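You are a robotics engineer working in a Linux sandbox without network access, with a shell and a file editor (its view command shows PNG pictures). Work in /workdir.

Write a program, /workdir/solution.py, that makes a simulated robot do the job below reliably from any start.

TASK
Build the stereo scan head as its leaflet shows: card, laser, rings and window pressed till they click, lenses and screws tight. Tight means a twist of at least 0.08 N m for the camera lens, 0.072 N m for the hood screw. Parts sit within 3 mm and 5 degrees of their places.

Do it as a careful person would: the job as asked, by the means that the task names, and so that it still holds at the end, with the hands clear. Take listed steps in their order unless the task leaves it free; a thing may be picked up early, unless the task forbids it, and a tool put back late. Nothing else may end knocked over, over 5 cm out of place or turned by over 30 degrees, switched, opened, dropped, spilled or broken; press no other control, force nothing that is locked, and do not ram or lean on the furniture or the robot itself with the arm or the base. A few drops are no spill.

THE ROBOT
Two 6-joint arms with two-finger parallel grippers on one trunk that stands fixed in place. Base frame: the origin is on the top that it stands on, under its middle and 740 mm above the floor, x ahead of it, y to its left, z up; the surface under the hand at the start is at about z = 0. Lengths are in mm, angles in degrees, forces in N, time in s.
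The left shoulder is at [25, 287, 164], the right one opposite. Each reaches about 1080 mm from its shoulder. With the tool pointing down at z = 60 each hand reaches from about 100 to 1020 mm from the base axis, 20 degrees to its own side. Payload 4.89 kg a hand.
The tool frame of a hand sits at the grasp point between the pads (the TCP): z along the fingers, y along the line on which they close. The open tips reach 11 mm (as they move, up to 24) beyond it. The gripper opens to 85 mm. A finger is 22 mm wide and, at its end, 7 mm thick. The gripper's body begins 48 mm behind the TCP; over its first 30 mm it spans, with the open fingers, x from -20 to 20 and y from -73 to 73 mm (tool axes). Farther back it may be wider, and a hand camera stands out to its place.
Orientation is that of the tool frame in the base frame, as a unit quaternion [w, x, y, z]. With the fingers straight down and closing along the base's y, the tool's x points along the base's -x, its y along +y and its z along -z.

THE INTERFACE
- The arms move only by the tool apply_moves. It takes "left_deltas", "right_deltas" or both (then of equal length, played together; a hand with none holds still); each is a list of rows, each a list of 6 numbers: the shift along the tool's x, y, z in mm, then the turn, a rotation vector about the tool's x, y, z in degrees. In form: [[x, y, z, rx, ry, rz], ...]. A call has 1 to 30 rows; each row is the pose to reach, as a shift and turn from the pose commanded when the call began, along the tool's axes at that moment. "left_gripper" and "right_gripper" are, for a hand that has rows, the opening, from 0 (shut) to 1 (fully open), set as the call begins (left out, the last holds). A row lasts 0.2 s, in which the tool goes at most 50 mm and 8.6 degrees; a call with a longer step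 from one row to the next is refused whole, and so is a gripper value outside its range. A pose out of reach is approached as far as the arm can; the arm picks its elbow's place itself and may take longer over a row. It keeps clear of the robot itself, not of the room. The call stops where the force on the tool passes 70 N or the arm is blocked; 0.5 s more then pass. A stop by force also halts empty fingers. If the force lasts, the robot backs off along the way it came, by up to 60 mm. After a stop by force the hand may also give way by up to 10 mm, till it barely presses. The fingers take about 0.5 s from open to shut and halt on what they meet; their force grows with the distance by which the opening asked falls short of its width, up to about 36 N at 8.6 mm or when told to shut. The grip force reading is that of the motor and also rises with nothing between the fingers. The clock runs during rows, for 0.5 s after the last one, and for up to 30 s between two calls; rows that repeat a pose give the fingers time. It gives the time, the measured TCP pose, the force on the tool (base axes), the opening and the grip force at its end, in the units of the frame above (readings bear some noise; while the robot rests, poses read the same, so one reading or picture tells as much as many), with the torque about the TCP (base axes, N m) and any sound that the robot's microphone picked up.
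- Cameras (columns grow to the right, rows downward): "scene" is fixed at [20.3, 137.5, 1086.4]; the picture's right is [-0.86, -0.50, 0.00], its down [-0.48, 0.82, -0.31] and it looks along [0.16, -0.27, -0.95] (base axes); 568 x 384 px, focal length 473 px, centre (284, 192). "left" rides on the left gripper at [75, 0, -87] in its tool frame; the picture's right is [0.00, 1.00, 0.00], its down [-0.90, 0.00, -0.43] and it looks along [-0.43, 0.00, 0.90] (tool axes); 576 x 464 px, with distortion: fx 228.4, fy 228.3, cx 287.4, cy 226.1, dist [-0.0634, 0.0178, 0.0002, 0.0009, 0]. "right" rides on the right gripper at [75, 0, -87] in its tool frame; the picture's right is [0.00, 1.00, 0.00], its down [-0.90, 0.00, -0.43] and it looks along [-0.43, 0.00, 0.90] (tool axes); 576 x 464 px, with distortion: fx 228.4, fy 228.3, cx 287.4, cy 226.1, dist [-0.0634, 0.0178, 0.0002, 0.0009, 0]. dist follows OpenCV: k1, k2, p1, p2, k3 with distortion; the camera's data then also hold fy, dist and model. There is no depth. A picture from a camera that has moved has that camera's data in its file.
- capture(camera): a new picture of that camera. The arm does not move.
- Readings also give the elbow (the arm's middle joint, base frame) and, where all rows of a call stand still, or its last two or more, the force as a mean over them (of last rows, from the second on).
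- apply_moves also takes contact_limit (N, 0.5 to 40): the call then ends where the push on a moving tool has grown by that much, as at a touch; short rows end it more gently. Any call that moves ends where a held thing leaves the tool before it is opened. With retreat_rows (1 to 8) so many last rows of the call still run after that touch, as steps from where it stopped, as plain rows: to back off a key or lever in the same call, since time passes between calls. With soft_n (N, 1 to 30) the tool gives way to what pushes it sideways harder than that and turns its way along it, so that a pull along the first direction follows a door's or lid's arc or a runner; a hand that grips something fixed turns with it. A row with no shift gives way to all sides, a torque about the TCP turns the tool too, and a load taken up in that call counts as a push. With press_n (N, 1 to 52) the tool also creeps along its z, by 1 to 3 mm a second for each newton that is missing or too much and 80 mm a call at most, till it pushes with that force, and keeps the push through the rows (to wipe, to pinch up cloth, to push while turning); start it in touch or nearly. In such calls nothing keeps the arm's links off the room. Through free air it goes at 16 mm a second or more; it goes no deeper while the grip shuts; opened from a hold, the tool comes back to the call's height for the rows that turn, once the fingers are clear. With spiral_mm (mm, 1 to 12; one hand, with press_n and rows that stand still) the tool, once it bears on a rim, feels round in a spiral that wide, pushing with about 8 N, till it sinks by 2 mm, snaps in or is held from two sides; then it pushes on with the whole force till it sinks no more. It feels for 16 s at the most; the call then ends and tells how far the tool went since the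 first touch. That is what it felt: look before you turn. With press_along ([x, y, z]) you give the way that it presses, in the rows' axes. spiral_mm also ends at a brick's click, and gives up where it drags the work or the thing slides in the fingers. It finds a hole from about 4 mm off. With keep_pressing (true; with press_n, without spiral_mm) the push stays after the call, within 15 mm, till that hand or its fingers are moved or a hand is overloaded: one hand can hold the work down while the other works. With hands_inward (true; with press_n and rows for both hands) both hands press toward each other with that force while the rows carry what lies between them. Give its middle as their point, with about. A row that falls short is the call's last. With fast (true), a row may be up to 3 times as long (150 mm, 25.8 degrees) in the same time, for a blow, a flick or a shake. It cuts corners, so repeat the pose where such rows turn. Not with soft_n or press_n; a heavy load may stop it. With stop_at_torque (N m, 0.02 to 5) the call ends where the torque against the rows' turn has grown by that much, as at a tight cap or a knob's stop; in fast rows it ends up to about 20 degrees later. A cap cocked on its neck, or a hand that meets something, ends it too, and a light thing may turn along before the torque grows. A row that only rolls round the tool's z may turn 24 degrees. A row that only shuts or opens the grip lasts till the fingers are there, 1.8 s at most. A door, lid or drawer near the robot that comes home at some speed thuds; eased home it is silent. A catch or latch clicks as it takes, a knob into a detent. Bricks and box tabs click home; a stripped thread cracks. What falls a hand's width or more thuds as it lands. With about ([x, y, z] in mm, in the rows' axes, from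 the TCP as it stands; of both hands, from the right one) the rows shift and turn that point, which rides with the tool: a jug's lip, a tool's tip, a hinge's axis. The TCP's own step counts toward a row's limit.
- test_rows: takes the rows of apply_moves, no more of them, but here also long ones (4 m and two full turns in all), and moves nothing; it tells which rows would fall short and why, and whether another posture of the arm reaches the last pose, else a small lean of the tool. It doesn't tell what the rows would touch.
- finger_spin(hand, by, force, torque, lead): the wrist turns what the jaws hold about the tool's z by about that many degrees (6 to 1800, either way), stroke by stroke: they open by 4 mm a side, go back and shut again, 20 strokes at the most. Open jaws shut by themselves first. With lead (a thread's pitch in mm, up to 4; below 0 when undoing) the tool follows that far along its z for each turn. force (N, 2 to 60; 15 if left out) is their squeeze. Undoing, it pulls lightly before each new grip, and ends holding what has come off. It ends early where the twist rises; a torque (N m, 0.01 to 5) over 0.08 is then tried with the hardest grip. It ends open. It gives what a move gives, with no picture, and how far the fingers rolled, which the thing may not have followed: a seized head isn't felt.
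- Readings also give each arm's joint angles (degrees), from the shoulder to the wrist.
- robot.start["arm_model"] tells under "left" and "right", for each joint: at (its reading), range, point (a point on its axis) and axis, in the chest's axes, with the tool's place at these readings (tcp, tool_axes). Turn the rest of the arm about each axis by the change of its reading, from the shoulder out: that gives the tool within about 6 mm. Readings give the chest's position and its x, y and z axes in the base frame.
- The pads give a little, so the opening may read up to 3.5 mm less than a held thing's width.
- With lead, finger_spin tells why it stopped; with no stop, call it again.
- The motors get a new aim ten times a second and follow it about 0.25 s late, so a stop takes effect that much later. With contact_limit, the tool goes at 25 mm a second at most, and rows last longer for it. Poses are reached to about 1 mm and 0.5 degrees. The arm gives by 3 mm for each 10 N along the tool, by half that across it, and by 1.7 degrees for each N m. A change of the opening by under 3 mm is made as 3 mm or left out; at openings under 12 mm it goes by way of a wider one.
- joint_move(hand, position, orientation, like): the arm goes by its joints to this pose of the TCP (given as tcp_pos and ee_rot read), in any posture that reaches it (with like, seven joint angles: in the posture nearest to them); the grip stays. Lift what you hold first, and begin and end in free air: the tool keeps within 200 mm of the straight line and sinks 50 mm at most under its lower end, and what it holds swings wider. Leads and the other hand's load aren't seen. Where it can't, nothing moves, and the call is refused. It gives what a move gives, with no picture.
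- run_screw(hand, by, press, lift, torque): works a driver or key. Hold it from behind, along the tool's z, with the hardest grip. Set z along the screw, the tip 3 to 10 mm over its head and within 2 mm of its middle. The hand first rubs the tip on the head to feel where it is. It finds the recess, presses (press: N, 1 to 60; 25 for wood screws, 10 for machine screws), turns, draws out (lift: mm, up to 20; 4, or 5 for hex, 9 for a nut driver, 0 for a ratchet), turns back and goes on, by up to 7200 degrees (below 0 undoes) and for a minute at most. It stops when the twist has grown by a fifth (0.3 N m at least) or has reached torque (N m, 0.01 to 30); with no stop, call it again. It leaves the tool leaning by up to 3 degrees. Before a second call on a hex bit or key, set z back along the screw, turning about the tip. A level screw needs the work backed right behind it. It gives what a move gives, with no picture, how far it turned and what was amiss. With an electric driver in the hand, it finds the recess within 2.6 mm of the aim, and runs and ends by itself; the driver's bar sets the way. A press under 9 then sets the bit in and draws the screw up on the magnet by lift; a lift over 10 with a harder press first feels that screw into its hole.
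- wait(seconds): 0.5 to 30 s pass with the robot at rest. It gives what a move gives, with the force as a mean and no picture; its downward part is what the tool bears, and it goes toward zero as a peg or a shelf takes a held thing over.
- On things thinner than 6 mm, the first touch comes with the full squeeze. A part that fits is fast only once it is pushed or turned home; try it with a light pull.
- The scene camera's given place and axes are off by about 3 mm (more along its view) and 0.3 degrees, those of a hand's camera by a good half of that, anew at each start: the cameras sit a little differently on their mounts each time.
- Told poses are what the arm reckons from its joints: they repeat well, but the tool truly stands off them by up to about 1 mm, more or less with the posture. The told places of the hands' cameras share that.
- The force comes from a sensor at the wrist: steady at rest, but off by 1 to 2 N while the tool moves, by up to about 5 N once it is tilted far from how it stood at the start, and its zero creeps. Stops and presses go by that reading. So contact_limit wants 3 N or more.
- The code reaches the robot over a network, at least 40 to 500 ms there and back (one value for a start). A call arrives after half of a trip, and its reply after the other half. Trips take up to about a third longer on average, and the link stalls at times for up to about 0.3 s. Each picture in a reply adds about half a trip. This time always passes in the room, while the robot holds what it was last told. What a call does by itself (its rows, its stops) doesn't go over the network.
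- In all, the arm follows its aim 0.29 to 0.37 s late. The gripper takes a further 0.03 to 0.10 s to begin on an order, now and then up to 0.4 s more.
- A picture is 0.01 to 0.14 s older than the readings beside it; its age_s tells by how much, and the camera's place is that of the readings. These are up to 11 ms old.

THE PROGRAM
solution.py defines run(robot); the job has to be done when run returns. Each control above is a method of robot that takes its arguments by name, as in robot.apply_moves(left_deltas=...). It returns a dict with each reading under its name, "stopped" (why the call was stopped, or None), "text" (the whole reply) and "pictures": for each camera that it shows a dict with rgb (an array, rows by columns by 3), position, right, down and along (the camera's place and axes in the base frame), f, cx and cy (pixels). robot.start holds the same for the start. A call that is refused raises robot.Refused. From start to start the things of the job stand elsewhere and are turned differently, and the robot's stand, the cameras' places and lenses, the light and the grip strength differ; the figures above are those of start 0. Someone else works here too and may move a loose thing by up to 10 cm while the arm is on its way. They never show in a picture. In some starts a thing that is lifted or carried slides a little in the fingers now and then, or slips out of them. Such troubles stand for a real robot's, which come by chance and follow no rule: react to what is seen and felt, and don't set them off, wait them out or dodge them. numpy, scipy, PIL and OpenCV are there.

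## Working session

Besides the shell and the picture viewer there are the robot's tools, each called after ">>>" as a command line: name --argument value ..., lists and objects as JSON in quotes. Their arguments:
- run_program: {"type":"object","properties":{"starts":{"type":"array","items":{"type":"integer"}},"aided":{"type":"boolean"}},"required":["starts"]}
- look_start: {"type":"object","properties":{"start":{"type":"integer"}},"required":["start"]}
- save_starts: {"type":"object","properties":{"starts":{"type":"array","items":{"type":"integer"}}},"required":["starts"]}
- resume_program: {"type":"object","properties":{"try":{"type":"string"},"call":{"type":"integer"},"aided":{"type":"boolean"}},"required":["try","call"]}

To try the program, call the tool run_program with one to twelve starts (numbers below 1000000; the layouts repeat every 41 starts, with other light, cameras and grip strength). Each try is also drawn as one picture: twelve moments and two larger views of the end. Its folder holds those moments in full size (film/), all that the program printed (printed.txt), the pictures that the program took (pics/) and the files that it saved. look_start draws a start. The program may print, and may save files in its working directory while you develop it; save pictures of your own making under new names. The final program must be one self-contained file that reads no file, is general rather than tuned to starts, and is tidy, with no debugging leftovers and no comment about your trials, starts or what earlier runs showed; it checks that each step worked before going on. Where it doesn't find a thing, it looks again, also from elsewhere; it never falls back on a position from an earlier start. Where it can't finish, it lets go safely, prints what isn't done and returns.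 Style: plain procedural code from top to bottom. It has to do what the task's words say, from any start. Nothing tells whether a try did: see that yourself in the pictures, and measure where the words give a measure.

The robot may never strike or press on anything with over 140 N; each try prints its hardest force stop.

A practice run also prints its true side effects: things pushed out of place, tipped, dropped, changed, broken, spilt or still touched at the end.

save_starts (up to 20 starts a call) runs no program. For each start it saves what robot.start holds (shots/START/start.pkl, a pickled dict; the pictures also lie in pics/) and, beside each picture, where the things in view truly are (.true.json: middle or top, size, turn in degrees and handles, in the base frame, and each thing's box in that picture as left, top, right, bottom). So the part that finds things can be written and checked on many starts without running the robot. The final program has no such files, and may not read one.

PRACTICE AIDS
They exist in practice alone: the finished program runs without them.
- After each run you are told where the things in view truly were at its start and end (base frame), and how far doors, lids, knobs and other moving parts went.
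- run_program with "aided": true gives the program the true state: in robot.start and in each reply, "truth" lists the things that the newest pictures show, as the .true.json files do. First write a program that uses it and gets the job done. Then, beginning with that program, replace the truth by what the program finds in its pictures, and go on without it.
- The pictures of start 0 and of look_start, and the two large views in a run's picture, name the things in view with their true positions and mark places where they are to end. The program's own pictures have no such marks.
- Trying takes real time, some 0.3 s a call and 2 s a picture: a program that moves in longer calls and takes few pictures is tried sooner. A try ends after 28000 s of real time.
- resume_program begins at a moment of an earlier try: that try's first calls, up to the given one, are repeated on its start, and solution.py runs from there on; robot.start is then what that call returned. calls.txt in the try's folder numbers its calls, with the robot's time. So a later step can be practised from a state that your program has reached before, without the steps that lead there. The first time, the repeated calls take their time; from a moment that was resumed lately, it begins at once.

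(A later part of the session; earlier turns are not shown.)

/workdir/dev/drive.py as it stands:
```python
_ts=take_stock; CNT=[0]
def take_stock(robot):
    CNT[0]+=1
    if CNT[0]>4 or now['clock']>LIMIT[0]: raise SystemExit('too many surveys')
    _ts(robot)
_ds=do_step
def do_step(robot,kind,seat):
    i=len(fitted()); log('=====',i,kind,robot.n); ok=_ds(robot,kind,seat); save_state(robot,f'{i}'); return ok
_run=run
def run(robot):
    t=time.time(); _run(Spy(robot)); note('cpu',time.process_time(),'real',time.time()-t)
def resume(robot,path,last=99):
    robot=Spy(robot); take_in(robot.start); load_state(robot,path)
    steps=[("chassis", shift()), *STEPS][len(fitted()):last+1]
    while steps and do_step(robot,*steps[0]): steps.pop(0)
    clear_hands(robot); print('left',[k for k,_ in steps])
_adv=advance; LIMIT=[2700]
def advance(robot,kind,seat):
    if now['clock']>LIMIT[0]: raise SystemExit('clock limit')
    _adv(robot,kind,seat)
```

>>> run_program --starts '[8,12,14,16,18,3,11,15,17,19]' --aided true

```text
start 8: the program ran to its end; ended at 1113 s after 489 calls; force stops 0; side effects: none; picture: runs/040_start8/film.png
truly, at the start (base frame, mm): scan head chassis middle [320.0, -96.0, 23.0], turned -91.0 degrees; copper heat sink middle [88.0, -236.0, 17.0], turned 144.0 degrees; camera module middle [248.0, 71.0, 18.0], turned -16.0 degrees; camera module middle [191.0, -19.0, 18.0], turned 64.0 degrees; scan head hood middle [405.0, -100.0, 25.0], turned -87.0 degrees; circuit card middle [435.0, -304.0, 22.0], turned -89.0 degrees; laser module middle [500.0, -240.0, 10.0], turned 157.0 degrees; camera lens middle [279.0, -256.0, 13.0], turned 112.0 degrees; camera lens middle [116.0, -101.0, 13.0], turned -50.0 degrees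; hood screw middle [526.0, -360.0, 3.0], turned -134.0 degrees; lamp ring middle [535.0, 195.0, 6.0], turned -47.0 degrees; hood screw middle [511.0, -300.0, 3.0], turned -179.0 degrees; lamp ring middle [128.0, 69.0, 6.0], turned 146.0 degrees; laser window middle [246.0, -193.0, 8.0], turned -149.0 degrees; scan head leaflet middle [642.0, -100.0, 133.0], turned -90.0 degrees; cross screwdriver middle [496.0, -64.0, 15.0], turned -82.0 degrees
truly, at the end (base frame, mm): scan head chassis middle [319.0, -96.0, 23.0], turned -91.0 degrees; copper heat sink middle [88.0, -236.0, 17.0], turned 144.0 degrees; camera module middle [317.0, -164.0, 24.0], turned -1.0 degrees; camera module middle [155.0, -12.0, 18.0], turned 74.0 degrees; scan head hood middle [178.0, -80.0, 25.0], turned -111.0 degrees; circuit card middle [435.0, -304.0, 22.0], turned -89.0 degrees; laser module middle [500.0, -240.0, 10.0], turned 157.0 degrees; camera lens middle [323.0, -67.0, 27.0], turned -171.0 degrees; camera lens middle [317.0, -164.0, 60.0], turned 3.0 degrees; hood screw middle [317.0, -200.0, 45.0], turned 21.0 degrees; lamp ring middle [535.0, 195.0, 6.0], turned -47.0 degrees; lamp ring middle [128.0, 69.0, 6.0], turned 146.0 degrees; laser window middle [246.0, -193.0, 8.0], turned -149.0 degrees; set-up leaflet middle [642.0, 470.0, 133.0], turned -90.0 degrees
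the hood slipped out of the left hand; trying again
the screw slipped out of the left hand; trying again
the lens slipped out of the right hand; trying again
the screw slipped out of the right hand; trying again
the screw slipped out of the left hand; trying again

start 12: the program ran to its end; ended at 1080 s after 462 calls; force stops 0; side effects: none; picture: runs/040_start12/film.png
truly, at the start (base frame, mm): scan head chassis middle [248.0, -47.0, 23.0], turned -93.0 degrees; camera module middle [152.0, -77.0, 18.0], turned -108.0 degrees; camera module middle [148.0, 108.0, 18.0], turned 76.0 degrees; scan head hood middle [357.0, -83.0, 25.0], turned -87.0 degrees; circuit card middle [424.0, -288.0, 22.0], turned -62.0 degrees; laser module middle [40.0, -195.0, 10.0], turned -38.0 degrees; camera lens middle [257.0, 156.0, 13.0], turned 56.0 degrees; camera lens middle [384.0, 137.0, 13.0], turned 92.0 degrees; lamp ring middle [104.0, 194.0, 6.0], turned -119.0 degrees; lamp ring middle [109.0, 31.0, 6.0], turned -63.0 degrees; laser window middle [148.0, -135.0, 8.0], turned -3.0 degrees; card and screw holder middle [405.0, -299.0, 8.0], turned -62.0 degrees; scan head leaflet middle [591.0, 1.0, 133.0], turned -89.0 degrees; set-up leaflet middle [591.0, 520.0, 133.0], turned -90.0 degrees; clamp strap middle [423.0, 386.0, 6.0], turned -86.0 degrees; cross screwdriver middle [444.0, -10.0, 15.0], turned -92.0 degrees
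truly, at the end (base frame, mm): scan head chassis middle [248.0, -46.0, 23.0], turned -94.0 degrees; copper heat sink middle [56.0, -285.0, 17.0], turned 125.0 degrees; camera module middle [148.0, 108.0, 18.0], turned 76.0 degrees; scan head hood middle [248.0, -46.0, 31.0], turned -94.0 degrees; circuit card middle [424.0, -288.0, 22.0], turned -62.0 degrees; laser module middle [40.0, -195.0, 10.0], turned -38.0 degrees; camera lens middle [257.0, 156.0, 13.0], turned 56.0 degrees; camera lens middle [244.0, -114.0, 60.0], turned 82.0 degrees; hood screw middle [255.0, 58.0, 45.0], turned -156.0 degrees; lamp ring middle [104.0, 194.0, 6.0], turned -119.0 degrees; lamp ring middle [109.0, 31.0, 6.0], turned -63.0 degrees; laser window middle [148.0, -135.0, 8.0], turned -3.0 degrees; set-up leaflet middle [591.0, 520.0, 133.0], turned -90.0 degrees; target tower middle [335.0, 328.0, 52.0], turned -90.0 degrees
the hood slipped out of the left hand; trying again
the screw slipped out of the left hand; trying again
the lens slipped out of the right hand; trying again
the screw slipped out of the left hand; trying again
the screw slipped out of the right hand; trying again
the right hand missed the screw; trying again

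start 14: the program ran to its end; ended at 1279 s after 578 calls; force stops 0; side effects: none; picture: runs/040_start14/film.png
truly, at the start (base frame, mm): scan head chassis middle [423.0, -443.0, 23.0], turned -2.0 degrees; copper heat sink middle [177.0, -175.0, 17.0], turned -166.0 degrees; camera module middle [274.0, 101.0, 18.0], turned -103.0 degrees; camera module middle [295.0, -85.0, 18.0], turned -153.0 degrees; scan head hood middle [383.0, -94.0, 25.0], turned 86.0 degrees; circuit card middle [386.0, -321.0, 22.0], turned -95.0 degrees; laser module middle [314.0, 28.0, 10.0], turned 78.0 degrees; camera lens middle [89.0, 93.0, 13.0], turned -31.0 degrees; camera lens middle [83.0, -44.0, 13.0], turned -18.0 degrees; hood screw middle [489.0, -291.0, 3.0], turned -143.0 degrees; lamp ring middle [160.0, -40.0, 6.0], turned -146.0 degrees; lamp ring middle [475.0, 194.0, 6.0], turned -37.0 degrees; laser window middle [225.0, -116.0, 8.0], turned -179.0 degrees; cross screwdriver middle [468.0, -46.0, 15.0], turned -81.0 degrees; scan head leaflet middle [635.0, -133.0, 133.0], turned -88.0 degrees; roller middle [383.0, -615.0, 27.0], turned 0.0 degrees
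truly, at the end (base frame, mm): scan head chassis middle [421.0, -443.0, 23.0], turned -2.0 degrees; copper heat sink middle [177.0, -175.0, 17.0], turned -166.0 degrees; camera module middle [274.0, 101.0, 18.0], turned -103.0 degrees; camera module middle [489.0, -445.0, 24.0], turned 178.0 degrees; scan head hood middle [272.0, -148.0, 25.0], turned 57.0 degrees; circuit card middle [386.0, -321.0, 22.0], turned -95.0 degrees; laser module middle [314.0, 28.0, 10.0], turned 78.0 degrees; camera lens middle [89.0, 93.0, 13.0], turned -31.0 degrees; camera lens middle [489.0, -445.0, 60.0], turned 122.0 degrees; lamp ring middle [193.0, -25.0, 6.0], turned -163.0 degrees; hood screw middle [317.0, -440.0, 45.0], turned 62.0 degrees; lamp ring middle [475.0, 194.0, 6.0], turned -37.0 degrees; laser window middle [225.0, -116.0, 8.0], turned -179.0 degrees; set-up leaflet middle [642.0, 470.0, 133.0], turned -90.0 degrees
the hood slipped out of the right hand; trying again
the screw slipped out of the left hand; trying again
the screw does not go in; trying again
the lens slipped out of the left hand; trying again
the right hand missed the screw; trying again
the screw slipped out of the right hand; trying again
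the left hand missed the screw; trying again

start 16: the program ran to its end; ended at 1354 s after 504 calls; force stops 0; side effects: none; picture: runs/040_start16/film.png
truly, at the start (base frame, mm): scan head chassis middle [102.0, -151.0, 23.0], turned -173.0 degrees; copper heat sink middle [468.0, -340.0, 17.0], turned -53.0 degrees; camera module middle [156.0, -27.0, 18.0], turned -75.0 degrees; camera module middle [407.0, 243.0, 18.0], turned -7.0 degrees; scan head hood middle [314.0, -65.0, 25.0], turned 87.0 degrees; circuit card middle [385.0, -278.0, 22.0], turned -73.0 degrees; laser module middle [253.0, -280.0, 10.0], turned 172.0 degrees; camera lens middle [116.0, 227.0, 13.0], turned -44.0 degrees; camera lens middle [214.0, 88.0, 13.0], turned -57.0 degrees; hood screw middle [383.0, -81.0, 3.0], turned 45.0 degrees; lamp ring middle [276.0, 174.0, 6.0], turned 179.0 degrees; lamp ring middle [358.0, 154.0, 6.0], turned -73.0 degrees; scan head leaflet middle [588.0, -20.0, 133.0], turned -88.0 degrees; cross screwdriver middle [441.0, -56.0, 15.0], turned -83.0 degrees; target tower middle [335.0, 272.0, 52.0], turned -90.0 degrees; target tower middle [335.0, 328.0, 52.0], turned -90.0 degrees
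truly, at the end (base frame, mm): scan head chassis middle [104.0, -152.0, 23.0], turned -174.0 degrees; copper heat sink middle [468.0, -340.0, 17.0], turned -53.0 degrees; camera module middle [131.0, -14.0, 15.0], turned -82.0 degrees; camera module middle [36.0, -159.0, 24.0], turned -174.0 degrees; scan head hood middle [158.0, -59.0, 25.0], turned -171.0 degrees; circuit card middle [385.0, -278.0, 22.0], turned -73.0 degrees; laser module middle [253.0, -280.0, 10.0], turned 172.0 degrees; camera lens middle [116.0, 227.0, 13.0], turned -44.0 degrees; camera lens middle [214.0, 88.0, 13.0], turned -57.0 degrees; hood screw middle [383.0, -81.0, 3.0], turned 45.0 degrees; lamp ring middle [276.0, 174.0, 6.0], turned 179.0 degrees; hood screw middle [343.0, -20.0, 13.0], turned 63.0 degrees; lamp ring middle [358.0, 154.0, 6.0], turned -73.0 degrees; laser window middle [214.0, -336.0, 8.0], turned 41.0 degrees; set-up leaflet middle [591.0, 520.0, 133.0], turned -90.0 degrees; target tower middle [335.0, 328.0, 52.0], turned -90.0 degrees
the module slipped out of the right hand; trying again
the hood slipped out of the right hand; trying again
the head is not where it was; trying again
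the head is not where it was; trying again
the head is not where it was; trying again
the head is not where it was; trying again
the head is not where it was; trying again
the head is not where it was; trying again
the head is not where it was; trying again
the head is not where it was; trying again
the head is not where it was; trying again
the head is not where it was; trying again
the hood slipped out of the right hand; trying again
the left hand missed the screw; trying again
the screw slipped out of the left hand; trying again
the screw does not go in; trying again

start 18: the program ran to its end; ended at 1156 s after 456 calls; force stops 0; side effects: none; picture: runs/040_start18/film.png
truly, at the start (base frame, mm): scan head chassis middle [308.0, -100.0, 23.0], turned -90.0 degrees; copper heat sink middle [164.0, -119.0, 17.0], turned 43.0 degrees; camera module middle [154.0, -8.0, 18.0], turned -171.0 degrees; camera module middle [392.0, 161.0, 18.0], turned 60.0 degrees; scan head hood middle [394.0, -73.0, 25.0], turned -95.0 degrees; circuit card middle [489.0, -332.0, 22.0], turned -80.0 degrees; camera lens middle [468.0, 209.0, 13.0], turned 147.0 degrees; camera lens middle [241.0, -76.0, 13.0], turned -151.0 degrees; hood screw middle [320.0, -292.0, 3.0], turned 19.0 degrees; lamp ring middle [317.0, 134.0, 6.0], turned 168.0 degrees; lamp ring middle [157.0, 101.0, 6.0], turned -54.0 degrees; laser window middle [92.0, -105.0, 8.0], turned 114.0 degrees; scan head leaflet middle [644.0, -62.0, 133.0], turned -89.0 degrees; card and screw holder middle [467.0, -336.0, 8.0], turned -80.0 degrees; cross screwdriver middle [505.0, -104.0, 15.0], turned -86.0 degrees; roller middle [383.0, -615.0, 27.0], turned 0.0 degrees
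truly, at the end (base frame, mm): scan head chassis middle [309.0, -101.0, 23.0], turned -90.0 degrees; copper heat sink middle [164.0, -119.0, 17.0], turned 43.0 degrees; camera module middle [392.0, 161.0, 18.0], turned 60.0 degrees; scan head hood middle [309.0, -101.0, 31.0], turned -90.0 degrees; circuit card middle [489.0, -332.0, 22.0], turned -80.0 degrees; laser module middle [148.0, -294.0, 10.0], turned -176.0 degrees; camera lens middle [356.0, -160.0, 13.0], turned 2.0 degrees; camera lens middle [309.0, -169.0, 60.0], turned -9.0 degrees; hood screw middle [309.0, 3.0, 45.0], turned 149.0 degrees; lamp ring middle [317.0, 134.0, 6.0], turned 168.0 degrees; hood screw middle [220.0, -295.0, 3.0], turned 137.0 degrees; lamp ring middle [157.0, 101.0, 6.0], turned -54.0 degrees; laser window middle [92.0, -105.0, 8.0], turned 114.0 degrees; set-up leaflet middle [642.0, 470.0, 133.0], turned -90.0 degrees
the hood slipped out of the left hand; trying again
the screw slipped out of the left hand; trying again
the screw does not go in; trying again
the screw does not go in; trying again
the lens slipped out of the right hand; trying again
the screw slipped out of the left hand; trying again

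start 3: the program ran to its end; ended at 1112 s after 470 calls; force stops 0; side effects: none; picture: runs/040_start3/film.png
truly, at the start (base frame, mm): scan head chassis middle [271.0, 11.0, 23.0], turned 90.0 degrees; copper heat sink middle [331.0, -368.0, 17.0], turned -27.0 degrees; camera module middle [127.0, 142.0, 18.0], turned 43.0 degrees; camera module middle [118.0, -113.0, 18.0], turned 3.0 degrees; scan head hood middle [361.0, -25.0, 25.0], turned -88.0 degrees; circuit card middle [380.0, -259.0, 22.0], turned -69.0 degrees; laser module middle [117.0, -273.0, 10.0], turned 40.0 degrees; camera lens middle [219.0, 189.0, 13.0], turned -17.0 degrees; camera lens middle [154.0, 222.0, 13.0], turned 80.0 degrees; lamp ring middle [407.0, 267.0, 6.0], turned 101.0 degrees; lamp ring middle [354.0, 137.0, 6.0], turned -89.0 degrees; laser window middle [161.0, 21.0, 8.0], turned -22.0 degrees; scan head leaflet middle [587.0, -52.0, 133.0], turned -90.0 degrees; cross screwdriver middle [437.0, -58.0, 15.0], turned -93.0 degrees; target tower middle [335.0, 272.0, 52.0], turned -90.0 degrees; roller middle [333.0, -565.0, 27.0], turned 0.0 degrees
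truly, at the end (base frame, mm): scan head chassis middle [270.0, 12.0, 23.0], turned 90.0 degrees; camera module middle [315.0, 66.0, 15.0], turned 83.0 degrees; camera module middle [270.0, 80.0, 24.0], turned -180.0 degrees; scan head hood middle [270.0, 13.0, 31.0], turned 90.0 degrees; circuit card middle [380.0, -259.0, 22.0], turned -69.0 degrees; laser module middle [117.0, -273.0, 10.0], turned 40.0 degrees; camera lens middle [476.0, 94.0, 13.0], turned -171.0 degrees; camera lens middle [270.0, 80.0, 60.0], turned -2.0 degrees; hood screw middle [57.0, -162.0, 3.0], turned 170.0 degrees; lamp ring middle [407.0, 267.0, 6.0], turned 101.0 degrees; hood screw middle [270.0, 116.0, 45.0], turned -68.0 degrees; lamp ring middle [354.0, 137.0, 6.0], turned -89.0 degrees; laser window middle [274.0, 33.0, 57.0], turned 150.0 degrees; set-up leaflet middle [592.0, 520.0, 133.0], turned -90.0 degrees
the sink slipped out of the right hand; trying again
the module slipped out of the right hand; trying again
the hood slipped out of the right hand; trying again
the lens slipped out of the left hand; trying again
the window slipped out of the left hand; trying again

start 11: the program ran to its end; ended at 1137 s after 531 calls; force stops 0; side effects: none; picture: runs/040_start11/film.png
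truly, at the start (base frame, mm): scan head chassis middle [178.0, -189.0, 23.0], turned 123.0 degrees; copper heat sink middle [286.0, -421.0, 17.0], turned 16.0 degrees; camera module middle [89.0, 100.0, 18.0], turned -1.0 degrees; camera module middle [341.0, -17.0, 18.0], turned 162.0 degrees; scan head hood middle [408.0, -81.0, 25.0], turned -91.0 degrees; circuit card middle [415.0, -374.0, 22.0], turned -101.0 degrees; laser module middle [240.0, -349.0, 10.0], turned 163.0 degrees; camera lens middle [496.0, 60.0, 13.0], turned 97.0 degrees; camera lens middle [317.0, -164.0, 13.0], turned 1.0 degrees; hood screw middle [383.0, -255.0, 3.0], turned 55.0 degrees; lamp ring middle [401.0, 129.0, 6.0], turned -53.0 degrees; lamp ring middle [542.0, 175.0, 6.0], turned 29.0 degrees; laser window middle [490.0, -365.0, 8.0], turned 63.0 degrees; scan head leaflet middle [647.0, -112.0, 133.0], turned -89.0 degrees; roller middle [383.0, -615.0, 27.0], turned 0.0 degrees; card and screw holder middle [393.0, -370.0, 8.0], turned -101.0 degrees
truly, at the end (base frame, mm): scan head chassis middle [178.0, -190.0, 23.0], turned 123.0 degrees; camera module middle [357.0, 0.0, 15.0], turned 147.0 degrees; scan head hood middle [178.0, -190.0, 31.0], turned 123.0 degrees; circuit card middle [415.0, -374.0, 22.0], turned -101.0 degrees; laser module middle [240.0, -349.0, 10.0], turned 163.0 degrees; camera lens middle [141.0, -133.0, 60.0], turned -162.0 degrees; camera lens middle [376.0, -231.0, 13.0], turned -145.0 degrees; lamp ring middle [401.0, 129.0, 6.0], turned -53.0 degrees; hood screw middle [178.0, -350.0, 3.0], turned 10.0 degrees; lamp ring middle [542.0, 175.0, 6.0], turned 29.0 degrees; laser window middle [654.0, -664.0, 17.0], turned -151.0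 degrees; set-up leaflet middle [642.0, 470.0, 133.0], turned -90.0 degrees; target tower middle [385.0, 278.0, 52.0], turned -90.0 degrees
the sink slipped out of the left hand; trying again
the module slipped out of the left hand; trying again
the hood slipped out of the left hand; trying again
the screw slipped out of the left hand; trying again
the lens slipped out of the left hand; trying again
the window slipped out of the left hand; trying again

start 15: the program ran to its end; ended at 1251 s after 515 calls; force stops 0; side effects: none; picture: runs/040_start15/film.png
truly, at the start (base frame, mm): scan head chassis middle [263.0, -43.0, 23.0], turned -89.0 degrees; copper heat sink middle [193.0, -151.0, 17.0], turned -46.0 degrees; camera module middle [188.0, -86.0, 18.0], turned -29.0 degrees; camera module middle [143.0, 199.0, 18.0], turned -140.0 degrees; scan head hood middle [358.0, 5.0, 25.0], turned 94.0 degrees; circuit card middle [387.0, -250.0, 22.0], turned -99.0 degrees; laser module middle [125.0, -290.0, 10.0], turned 29.0 degrees; camera lens middle [145.0, 85.0, 13.0], turned 80.0 degrees; camera lens middle [112.0, -38.0, 13.0], turned -20.0 degrees; lamp ring middle [464.0, 241.0, 6.0], turned 39.0 degrees; hood screw middle [273.0, -235.0, 3.0], turned -94.0 degrees; lamp ring middle [328.0, 203.0, 6.0], turned -159.0 degrees; laser window middle [500.0, -320.0, 8.0], turned 153.0 degrees; scan head leaflet middle [591.0, -42.0, 133.0], turned -89.0 degrees; card and screw holder middle [365.0, -246.0, 8.0], turned -99.0 degrees; cross screwdriver middle [443.0, -57.0, 15.0], turned -85.0 degrees
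truly, at the end (base frame, mm): scan head chassis middle [266.0, -35.0, 23.0], turned -89.0 degrees; copper heat sink middle [258.0, -13.0, 23.0], turned -89.0 degrees; camera module middle [267.0, -103.0, 24.0], turned -179.0 degrees; camera module middle [10.0, 180.0, 18.0], turned -33.0 degrees; scan head hood middle [266.0, -34.0, 31.0], turned -89.0 degrees; circuit card middle [387.0, -250.0, 22.0], turned -99.0 degrees; laser module middle [125.0, -290.0, 10.0], turned 29.0 degrees; camera lens middle [145.0, 85.0, 13.0], turned 80.0 degrees; camera lens middle [112.0, -38.0, 13.0], turned -20.0 degrees; lamp ring middle [464.0, 241.0, 6.0], turned 39.0 degrees; hood screw middle [262.0, -254.0, 13.0], turned 42.0 degrees; lamp ring middle [328.0, 203.0, 6.0], turned -159.0 degrees; laser window middle [500.0, -320.0, 8.0], turned 153.0 degrees; set-up leaflet middle [592.0, 520.0, 133.0], turned -90.0 degrees; target tower middle [335.0, 328.0, 52.0], turned -90.0 degrees
the sink slipped out of the left hand; trying again
the module slipped out of the right hand; trying again
the hood slipped out of the left hand; trying again
the screw slipped out of the left hand; trying again
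the screw does not go in; trying again
the screw does not go in; trying again

start 17: the program ran to its end; ended at 1130 s after 502 calls; force stops 0; side effects: none; picture: runs/040_start17/film.png
truly, at the start (base frame, mm): scan head chassis middle [300.0, -153.0, 23.0], turned -91.0 degrees; copper heat sink middle [474.0, -371.0, 17.0], turned -131.0 degrees; camera module middle [354.0, 43.0, 18.0], turned -41.0 degrees; camera module middle [144.0, -119.0, 18.0], turned -59.0 degrees; scan head hood middle [410.0, -163.0, 25.0], turned -90.0 degrees; circuit card middle [350.0, -376.0, 22.0], turned -59.0 degrees; laser module middle [198.0, 31.0, 10.0], turned -84.0 degrees; camera lens middle [453.0, 21.0, 13.0], turned 12.0 degrees; camera lens middle [226.0, -64.0, 13.0], turned -25.0 degrees; lamp ring middle [285.0, 77.0, 6.0], turned 76.0 degrees; hood screw middle [471.0, -439.0, 3.0], turned -80.0 degrees; lamp ring middle [512.0, 116.0, 6.0], turned -147.0 degrees; laser window middle [204.0, -338.0, 8.0], turned 129.0 degrees; scan head leaflet middle [642.0, -150.0, 133.0], turned -90.0 degrees; target tower middle [385.0, 172.0, 52.0], turned -90.0 degrees; cross screwdriver middle [498.0, -158.0, 15.0], turned -93.0 degrees
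truly, at the end (base frame, mm): scan head chassis middle [300.0, -153.0, 23.0], turned -91.0 degrees; camera module middle [301.0, 129.0, 15.0], turned -69.0 degrees; scan head hood middle [299.0, -153.0, 31.0], turned -91.0 degrees; circuit card middle [350.0, -376.0, 22.0], turned -59.0 degrees; laser module middle [198.0, 31.0, 10.0], turned -84.0 degrees; camera lens middle [371.0, -126.0, 13.0], turned -30.0 degrees; camera lens middle [299.0, -220.0, 60.0], turned -14.0 degrees; hood screw middle [369.0, -1.0, 3.0], turned -45.0 degrees; lamp ring middle [285.0, 77.0, 6.0], turned 76.0 degrees; hood screw middle [298.0, -257.0, 45.0], turned 81.0 degrees; lamp ring middle [512.0, 116.0, 6.0], turned -147.0 degrees; laser window middle [295.0, -173.0, 57.0], turned 176.0 degrees; set-up leaflet middle [642.0, 420.0, 133.0], turned -90.0 degrees
the sink slipped out of the right hand; trying again
the module slipped out of the left hand; trying again
the hood slipped out of the left hand; trying again
the screw slid in the left hand; trying again
the screw does not go in; trying again
the lens slipped out of the right hand; trying again
the window slipped out of the left hand; trying again

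start 19: the program ran to its end; ended at 1221 s after 494 calls; force stops 0; side effects: none; picture: runs/040_start19/film.png
truly, at the start (base frame, mm): scan head chassis middle [189.0, -148.0, 23.0], turned -80.0 degrees; copper heat sink middle [452.0, -424.0, 17.0], turned 43.0 degrees; camera module middle [262.0, 62.0, 18.0], turned -68.0 degrees; camera module middle [141.0, 104.0, 18.0], turned -99.0 degrees; scan head hood middle [403.0, -100.0, 25.0], turned -90.0 degrees; circuit card middle [460.0, -297.0, 22.0], turned -81.0 degrees; laser module middle [326.0, -284.0, 10.0], turned 171.0 degrees; camera lens middle [410.0, 148.0, 13.0], turned -139.0 degrees; camera lens middle [299.0, -20.0, 13.0], turned -11.0 degrees; hood screw middle [275.0, -114.0, 3.0], turned -131.0 degrees; lamp ring middle [380.0, 74.0, 6.0], turned 57.0 degrees; lamp ring middle [515.0, 174.0, 6.0], turned 6.0 degrees; laser window middle [281.0, -351.0, 8.0], turned 174.0 degrees; scan head leaflet middle [648.0, -108.0, 133.0], turned -91.0 degrees; card and screw holder middle [438.0, -300.0, 8.0], turned -81.0 degrees; cross screwdriver middle [478.0, -116.0, 15.0], turned -93.0 degrees
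truly, at the end (base frame, mm): scan head chassis middle [191.0, -149.0, 23.0], turned -80.0 degrees; camera module middle [112.0, 16.0, 15.0], turned -60.0 degrees; camera module middle [204.0, -216.0, 24.0], turned 10.0 degrees; scan head hood middle [191.0, -149.0, 31.0], turned -80.0 degrees; circuit card middle [460.0, -297.0, 22.0], turned -81.0 degrees; laser module middle [326.0, -284.0, 10.0], turned 171.0 degrees; camera lens middle [390.0, -213.0, 13.0], turned 110.0 degrees; camera lens middle [204.0, -216.0, 60.0], turned -167.0 degrees; hood screw middle [333.0, -43.0, 3.0], turned 146.0 degrees; lamp ring middle [380.0, 74.0, 6.0], turned 57.0 degrees; lamp ring middle [515.0, 174.0, 6.0], turned 6.0 degrees; laser window middle [281.0, -351.0, 8.0], turned 174.0 degrees; set-up leaflet middle [642.0, 470.0, 133.0], turned -90.0 degrees
the sink slipped out of the right hand; trying again
the sink slipped out of the left hand; trying again
the module slipped out of the left hand; trying again
the hood slipped out of the left hand; trying again
the screw slipped out of the right hand; trying again
the screw slipped out of the right hand; trying again
the lens slipped out of the right hand; trying again
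```

```bash
cd /workdir; ls runs | tail -20; wc -l src/*.py; for d in runs/040_*; do echo == $d; grep -h "RESULT\|INJECT" $d/printed.txt | cut -c1-200; done
```

```text
039_start44
039_start49
039_start52
039_start53
039_start55
039_start56
039_start57
039_start58
039_start59
039_start60
040_start11
040_start12
040_start14
040_start15
040_start16
040_start17
040_start18
040_start19
040_start3
040_start8
     1 src/a0_note.py
   164 src/a_geometry.py
   170 src/b_parts.py
   177 src/c_vision.py
   343 src/d_motion.py
   333 src/e_finding.py
    61 src/f_clutter.py
   249 src/g_survey.py
   234 src/h_grips.py
   196 src/i_handling.py
   219 src/j_fitting.py
   123 src/k_job.py
  2270 total
== runs/040_start11
== runs/040_start12
== runs/040_start14
== runs/040_start15
== runs/040_start16
== runs/040_start17
== runs/040_start18
== runs/040_start19
== runs/040_start3
== runs/040_start8
```

```bash
cd /workdir; cat dev/x6.py; cat dev/sm; cat dev/f.sh; cat dev/mk; cat dev/build
```

```text
exec(open('/workdir/dev/dbg.py').read())
exec(open('/workdir/dev/drive.py').read())
ARM={'rows':None,'tilt':0,'until':1e9,'skip':0}
_play=play
def play(robot,hand,poses,**o):
    t=held[hand]
    if t is None or ARM['rows'] is None or any(k.endswith('gripper') for k in o) or 'press_n' in o: return _play(robot,hand,poses,**o)
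    if ARM['skip'] and t['grasp'][2,2]>-0.9: return _play(robot,hand,poses,**o)
    if ARM['rows']>=len(poses) and 'contact_limit' not in o: ARM['rows']-=len(poses); return _play(robot,hand,poses,**o)
    k=0 if 'contact_limit' in o else ARM['rows']; ARM['rows']=None
    if k: _play(robot,hand,poses[:k])
    rest=poses[k:k+3] if 'contact_limit' not in o else [aim[hand]]
    for _ in range(30 if ARM['tilt'] else 0):
        a=RNG.uniform(0,6.28) if t['kind']!='hood' else np.radians(heading(aim[hand][:3,0])+180*RNG.integers(2)); G=frame(aim[hand][:3,3]+(0,0,15 if t['kind']!='hood' else RNG.uniform(15,50)),(turn(ARM['tilt']*np.cos(a),ARM['tilt']*np.sin(a),0)@aim[hand])[:3,:3])
        if room(hand,straight(aim[hand],G,100),opening(hand)+16,t)>12 and np.abs(solve_arm(hand,G)-joints(hand)).max()<75:
            _play(robot,hand,straight(aim[hand],G,100)); rest=[G]; break
    w=opening(hand); held[hand]=None
    _play(robot,hand,rest+[rest[-1]]*2,**{hand+'_gripper':min((w+16)/85,1)}); _play(robot,hand,[rest[-1]]*4,**{hand+'_gripper':0.0})
    held[hand]=t; note('INJECT',t['kind'],aim[hand][:3,3],ARM['tilt']); check_load(robot,hand,'left the tool')
    raise Trouble('still held')
_rec=recognise
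def recognise(kind,shots,zone,doubt=0.0,near=False):
    n=len(things); _rec(kind,shots,zone,doubt,near)
    if kind in bench['upset']:
        c=np.array([(zone[0]+zone[1])/2,(zone[2]+zone[3])/2])
        for u in truth_list():
            if NAMES.get(u['name'])==kind and np.linalg.norm(u['centre'][:2]-c)<(zone[1]-zone[0])*0.75:
                log('  TRUE',kind,u['centre'],'t',u['tilt'],*[f"e{np.round(carry(t['pose'],(0,-2*(kind=='card'),height_of(kind)/2))-u['centre']).astype(int)} t{angle_between(t['pose'][:3,2],UP):.0f}" for t in things[n:]])
class Late(Exception): pass
def advance(robot,kind,seat):
    if now['clock']>ARM['until'] and not any(held.values()) or now['clock']>ARM['until']+120: raise Late()
    _adv(robot,kind,seat)
def tighten(robot,thing,seat): add_to_head(thing,seat)
def take_stock(robot):
    CNT[0]+=1
    if CNT[0]>2: raise Late()
    _ts(robot)
def run(robot):
    global RNG
    robot=Spy(robot); start_up(robot); seed=int(os.getcwd().split('start')[-1]); RNG=np.random.default_rng(seed+SALT)
    do_step(robot,'chassis',shift())
    for i,drop in PLAN[seed%len(PLAN)]:
        kind,seat=STEPS[i]
        if now['clock']>END: break
        ARM.update(rows=int(RNG.integers(3,13)) if drop else None,tilt=RNG.choice([0,int(RNG.uniform(25,50))]) if drop==1 else int(RNG.uniform(50,70)),until=now['clock']+480,skip=kind in('laser','lens','screw') and RNG.random()<0.6); CNT[0]=0
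        if kind=='card': ARM['tilt']=0
        try: ok=do_step(robot,kind,seat)
        except Late: ok=False
        note('RESULT',kind,ok)
        if not ok:
            ARM['rows']=None; clear_hands(robot)
            for t in loose(kind)[:1]: forget(t)
    clear_hands(robot)
SALT=1; END=1150
PLAN=[[(3,0),(5,2),(6,1),(8,1),(7,2)],[(1,2),(3,2),(5,2),(6,2),(8,2),(12,2)]]
#!/bin/bash
# short summary of a run: notes only.  usage: sm RUN [exclude-regex] [width]
d=$(ls -d /workdir/runs/$1 2>/dev/null || ls -d /workdir/runs/$1* | tail -1)
grep -E "^(  >|  TRUE|=====|.*STOP:[^s])" $d/log.txt | grep -Ev "> found|finger_spin|${2:-zzzz}" | sed 's/[| ]*stops so far: [0-9]*, the hardest at [0-9]* N//; s/left_mean force[^|]*| right_mean force: \[[^]]*\]//; s/apply_moves //; s/_deltas//; s/  */ /g; s/ off in tool axes//' | cut -c1-${3:-150}
f () 
{ 
    awk -v a=$2 -v b=$3 '/^#/{n=substr($1,2)+0} n>=a&&n<=b' runs/$1/log.txt | sed 's/stops so far: [0-9]*, the hardest at [0-9]* N//; s/apply_moves//; s/left_mean.*//; s/_deltas//; s/stopped in row.*STOP:/ST:/' | cut -c1-${4:-120}
}
#!/usr/bin/env python3
"""self-contained logging version -> solution.py"""
import glob,sys
src='import glob,pickle,json,sys,os,time\n'+''.join(open(f).read() for f in sorted(glob.glob('/workdir/src/*.py')))
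src+='np.set_printoptions(precision=2, suppress=True, linewidth=170)\n'
dbg=open('/workdir/dev/dbg.py').read().replace("exec(open('/workdir/dev/lib.py').read())\n",'')
a=dbg.index('def truth_of'); b=dbg.index('def wedge'); dbg=dbg[:a]+dbg[b:]
a=dbg.index('def load_state'); b=dbg.index('def note'); dbg=dbg[:a]+dbg[b:]
drive='''
class Late(Exception): pass
_ts=take_stock; CNT=[0]; LIMIT=%s
def take_stock(robot):
    CNT[0]+=1
    if CNT[0]>6 or now['clock']>LIMIT: raise Late()
    _ts(robot)
_adv=advance
def advance(robot,kind,seat):
    if now['clock']>LIMIT: raise Late()
    _adv(robot,kind,seat)
_ds=do_step
def do_step(robot,kind,seat):
    i=len(fitted()); log('=====',i,kind,robot.n)
    try: ok=_ds(robot,kind,seat)
    except Late: ok=False; note('LATE')
    save_state(robot,f'{i}'); return ok
_run=run
def run(robot):
    t=time.time(); _run(Spy(robot)); note('cpu',time.process_time(),'real',time.time()-t)
'''%(sys.argv[1] if len(sys.argv)>1 else 2800)
open('/workdir/solution.py','w').write(src+dbg+drive); compile(src+dbg+drive,'s','exec'); print('ok')
#!/usr/bin/env python3
"""build the self-contained file from src/ -> path given (default /workdir/final.py)"""
import glob,re,sys
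head=open('/workdir/dev/header.txt').read()
text=''.join(open(f).read() for f in sorted(glob.glob('/workdir/src/*.py')) if 'a0_' not in f)
text=''.join(l for l in text.splitlines(True) if not re.match(r'\s*note\(',l))
out=sys.argv[1] if len(sys.argv)>1 else '/workdir/final.py'
open(out,'w').write(head+text); compile(head+text,out,'exec')
print(out,len((head+text).splitlines()),'lines; long:',sum(len(l)>130 for l in text.splitlines()))
```

```bash
cd /workdir; for d in runs/040_*; do echo == $d; grep -h "RESULT\|INJECT" $d/log.txt | cut -c1-90 | tr '\n' ';'; echo; done
```

```text
== runs/040_start11
  > INJECT sink [ 377.35 -296.83  174.28] 68;  > RESULT sink True;  > INJECT module [341.98 -17.55 106.85] 65;  > RESULT module True;  > INJECT hood [407.6  -83.   184.12] 62;  > RESULT hood True;  > INJECT screw [ 393.5  -228.71  137.35] 64;  > RESULT screw True;  > INJECT lens [ 326.25 -102.38  122.15] 63;  > RESULT lens True;  > INJECT window [ 426.95 -355.71  147.16] 68;  > RESULT window False;
== runs/040_start12
  > RESULT module True;  > INJECT hood [275.41 -50.71 115.41] 66;  > RESULT hood True;  > INJECT screw [ 287.6  -199.05  111.04] 0;  > RESULT screw True;  > INJECT lens [260.14 -85.85 140.26] 46;  > RESULT lens True;  > INJECT screw [316.94  -3.1  165.92] 63;  > RESULT screw True;
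== runs/040_start14
  > RESULT module True;  > INJECT hood [ 412.76 -171.44  118.02] 56;  > RESULT hood False;  > RESULT screw True;  > INJECT lens [145.34 -33.92  95.6 ] 0;  > RESULT lens True;  > INJECT screw [298.9  -84.02 141.68] 66;  > RESULT screw True;
== runs/040_start15
  > INJECT sink [ 193.67 -149.26  158.86] 58;  > RESULT sink True;  > INJECT module [164.57 178.9  116.65] 62;  > RESULT module True;  > INJECT hood [330.7   -7.33 176.94] 53;  > RESULT hood True;  > INJECT screw [ 265.77 -237.89   93.38] 69;  > RESULT screw False;
== runs/040_start16
  > RESULT module True;  > INJECT hood [313.19 -65.38 121.43] 61;  > RESULT hood False;  > INJECT screw [ 397.14 -314.13  110.12] 25;  > RESULT screw False;
== runs/040_start17
  > INJECT sink [ 462.72 -338.49  158.92] 64;  > RESULT sink True;  > INJECT module [354.07  42.72 116.45] 69;  > RESULT module True;  > INJECT hood [ 348.   -157.22  115.54] 68;  > RESULT hood True;  > INJECT screw [ 262.33 -136.29  132.97] 68;  > RESULT screw True;  > INJECT lens [ 333.56 -179.2   146.41] 63;  > RESULT lens True;  > INJECT window [ 244.44 -338.02   70.67] 55;  > RESULT window True;
== runs/040_start18
  > RESULT module True;  > INJECT hood [396.21 -75.78 134.48] 55;  > RESULT hood True;  > RESULT screw False;  > INJECT lens [ 334.21 -111.82  126.72] 0;  > RESULT lens True;  > INJECT screw [ 396.9  -173.53  113.71] 58;  > RESULT screw True;
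== runs/040_start19
  > INJECT sink [ 431.15 -346.49  150.08] 59;  > RESULT sink True;  > INJECT module [262.87  62.28 107.02] 60;  > RESULT module True;  > INJECT hood [ 396.59 -102.35  142.63] 51;  > RESULT hood True;  > INJECT screw [327.82 -72.8  126.51] 58;  > RESULT screw True;  > INJECT lens [245.09 -73.79 171.34] 56;  > RESULT lens True;
== runs/040_start3
  > INJECT sink [ 348.64 -323.77  160.88] 60;  > RESULT sink True;  > INJECT module [248.96  92.09 147.33] 51;  > RESULT module True;  > INJECT hood [362.14 -23.79 140.72] 66;  > RESULT hood True;  > RESULT screw True;  > INJECT lens [349.49  18.57 143.56] 55;  > RESULT lens True;  > INJECT window [265.89  29.16 123.17] 58;  > RESULT window True;
== runs/040_start8
  > RESULT module True;  > INJECT hood [318.16 -54.77 176.67] 62;  > RESULT hood False;  > INJECT screw [382.79  12.9  136.54] 46;  > RESULT screw True;  > INJECT lens [ 318.1  -164.55  150.26] 37;  > RESULT lens True;  > INJECT screw [352.41  84.33 130.49] 65;  > RESULT screw True;
```

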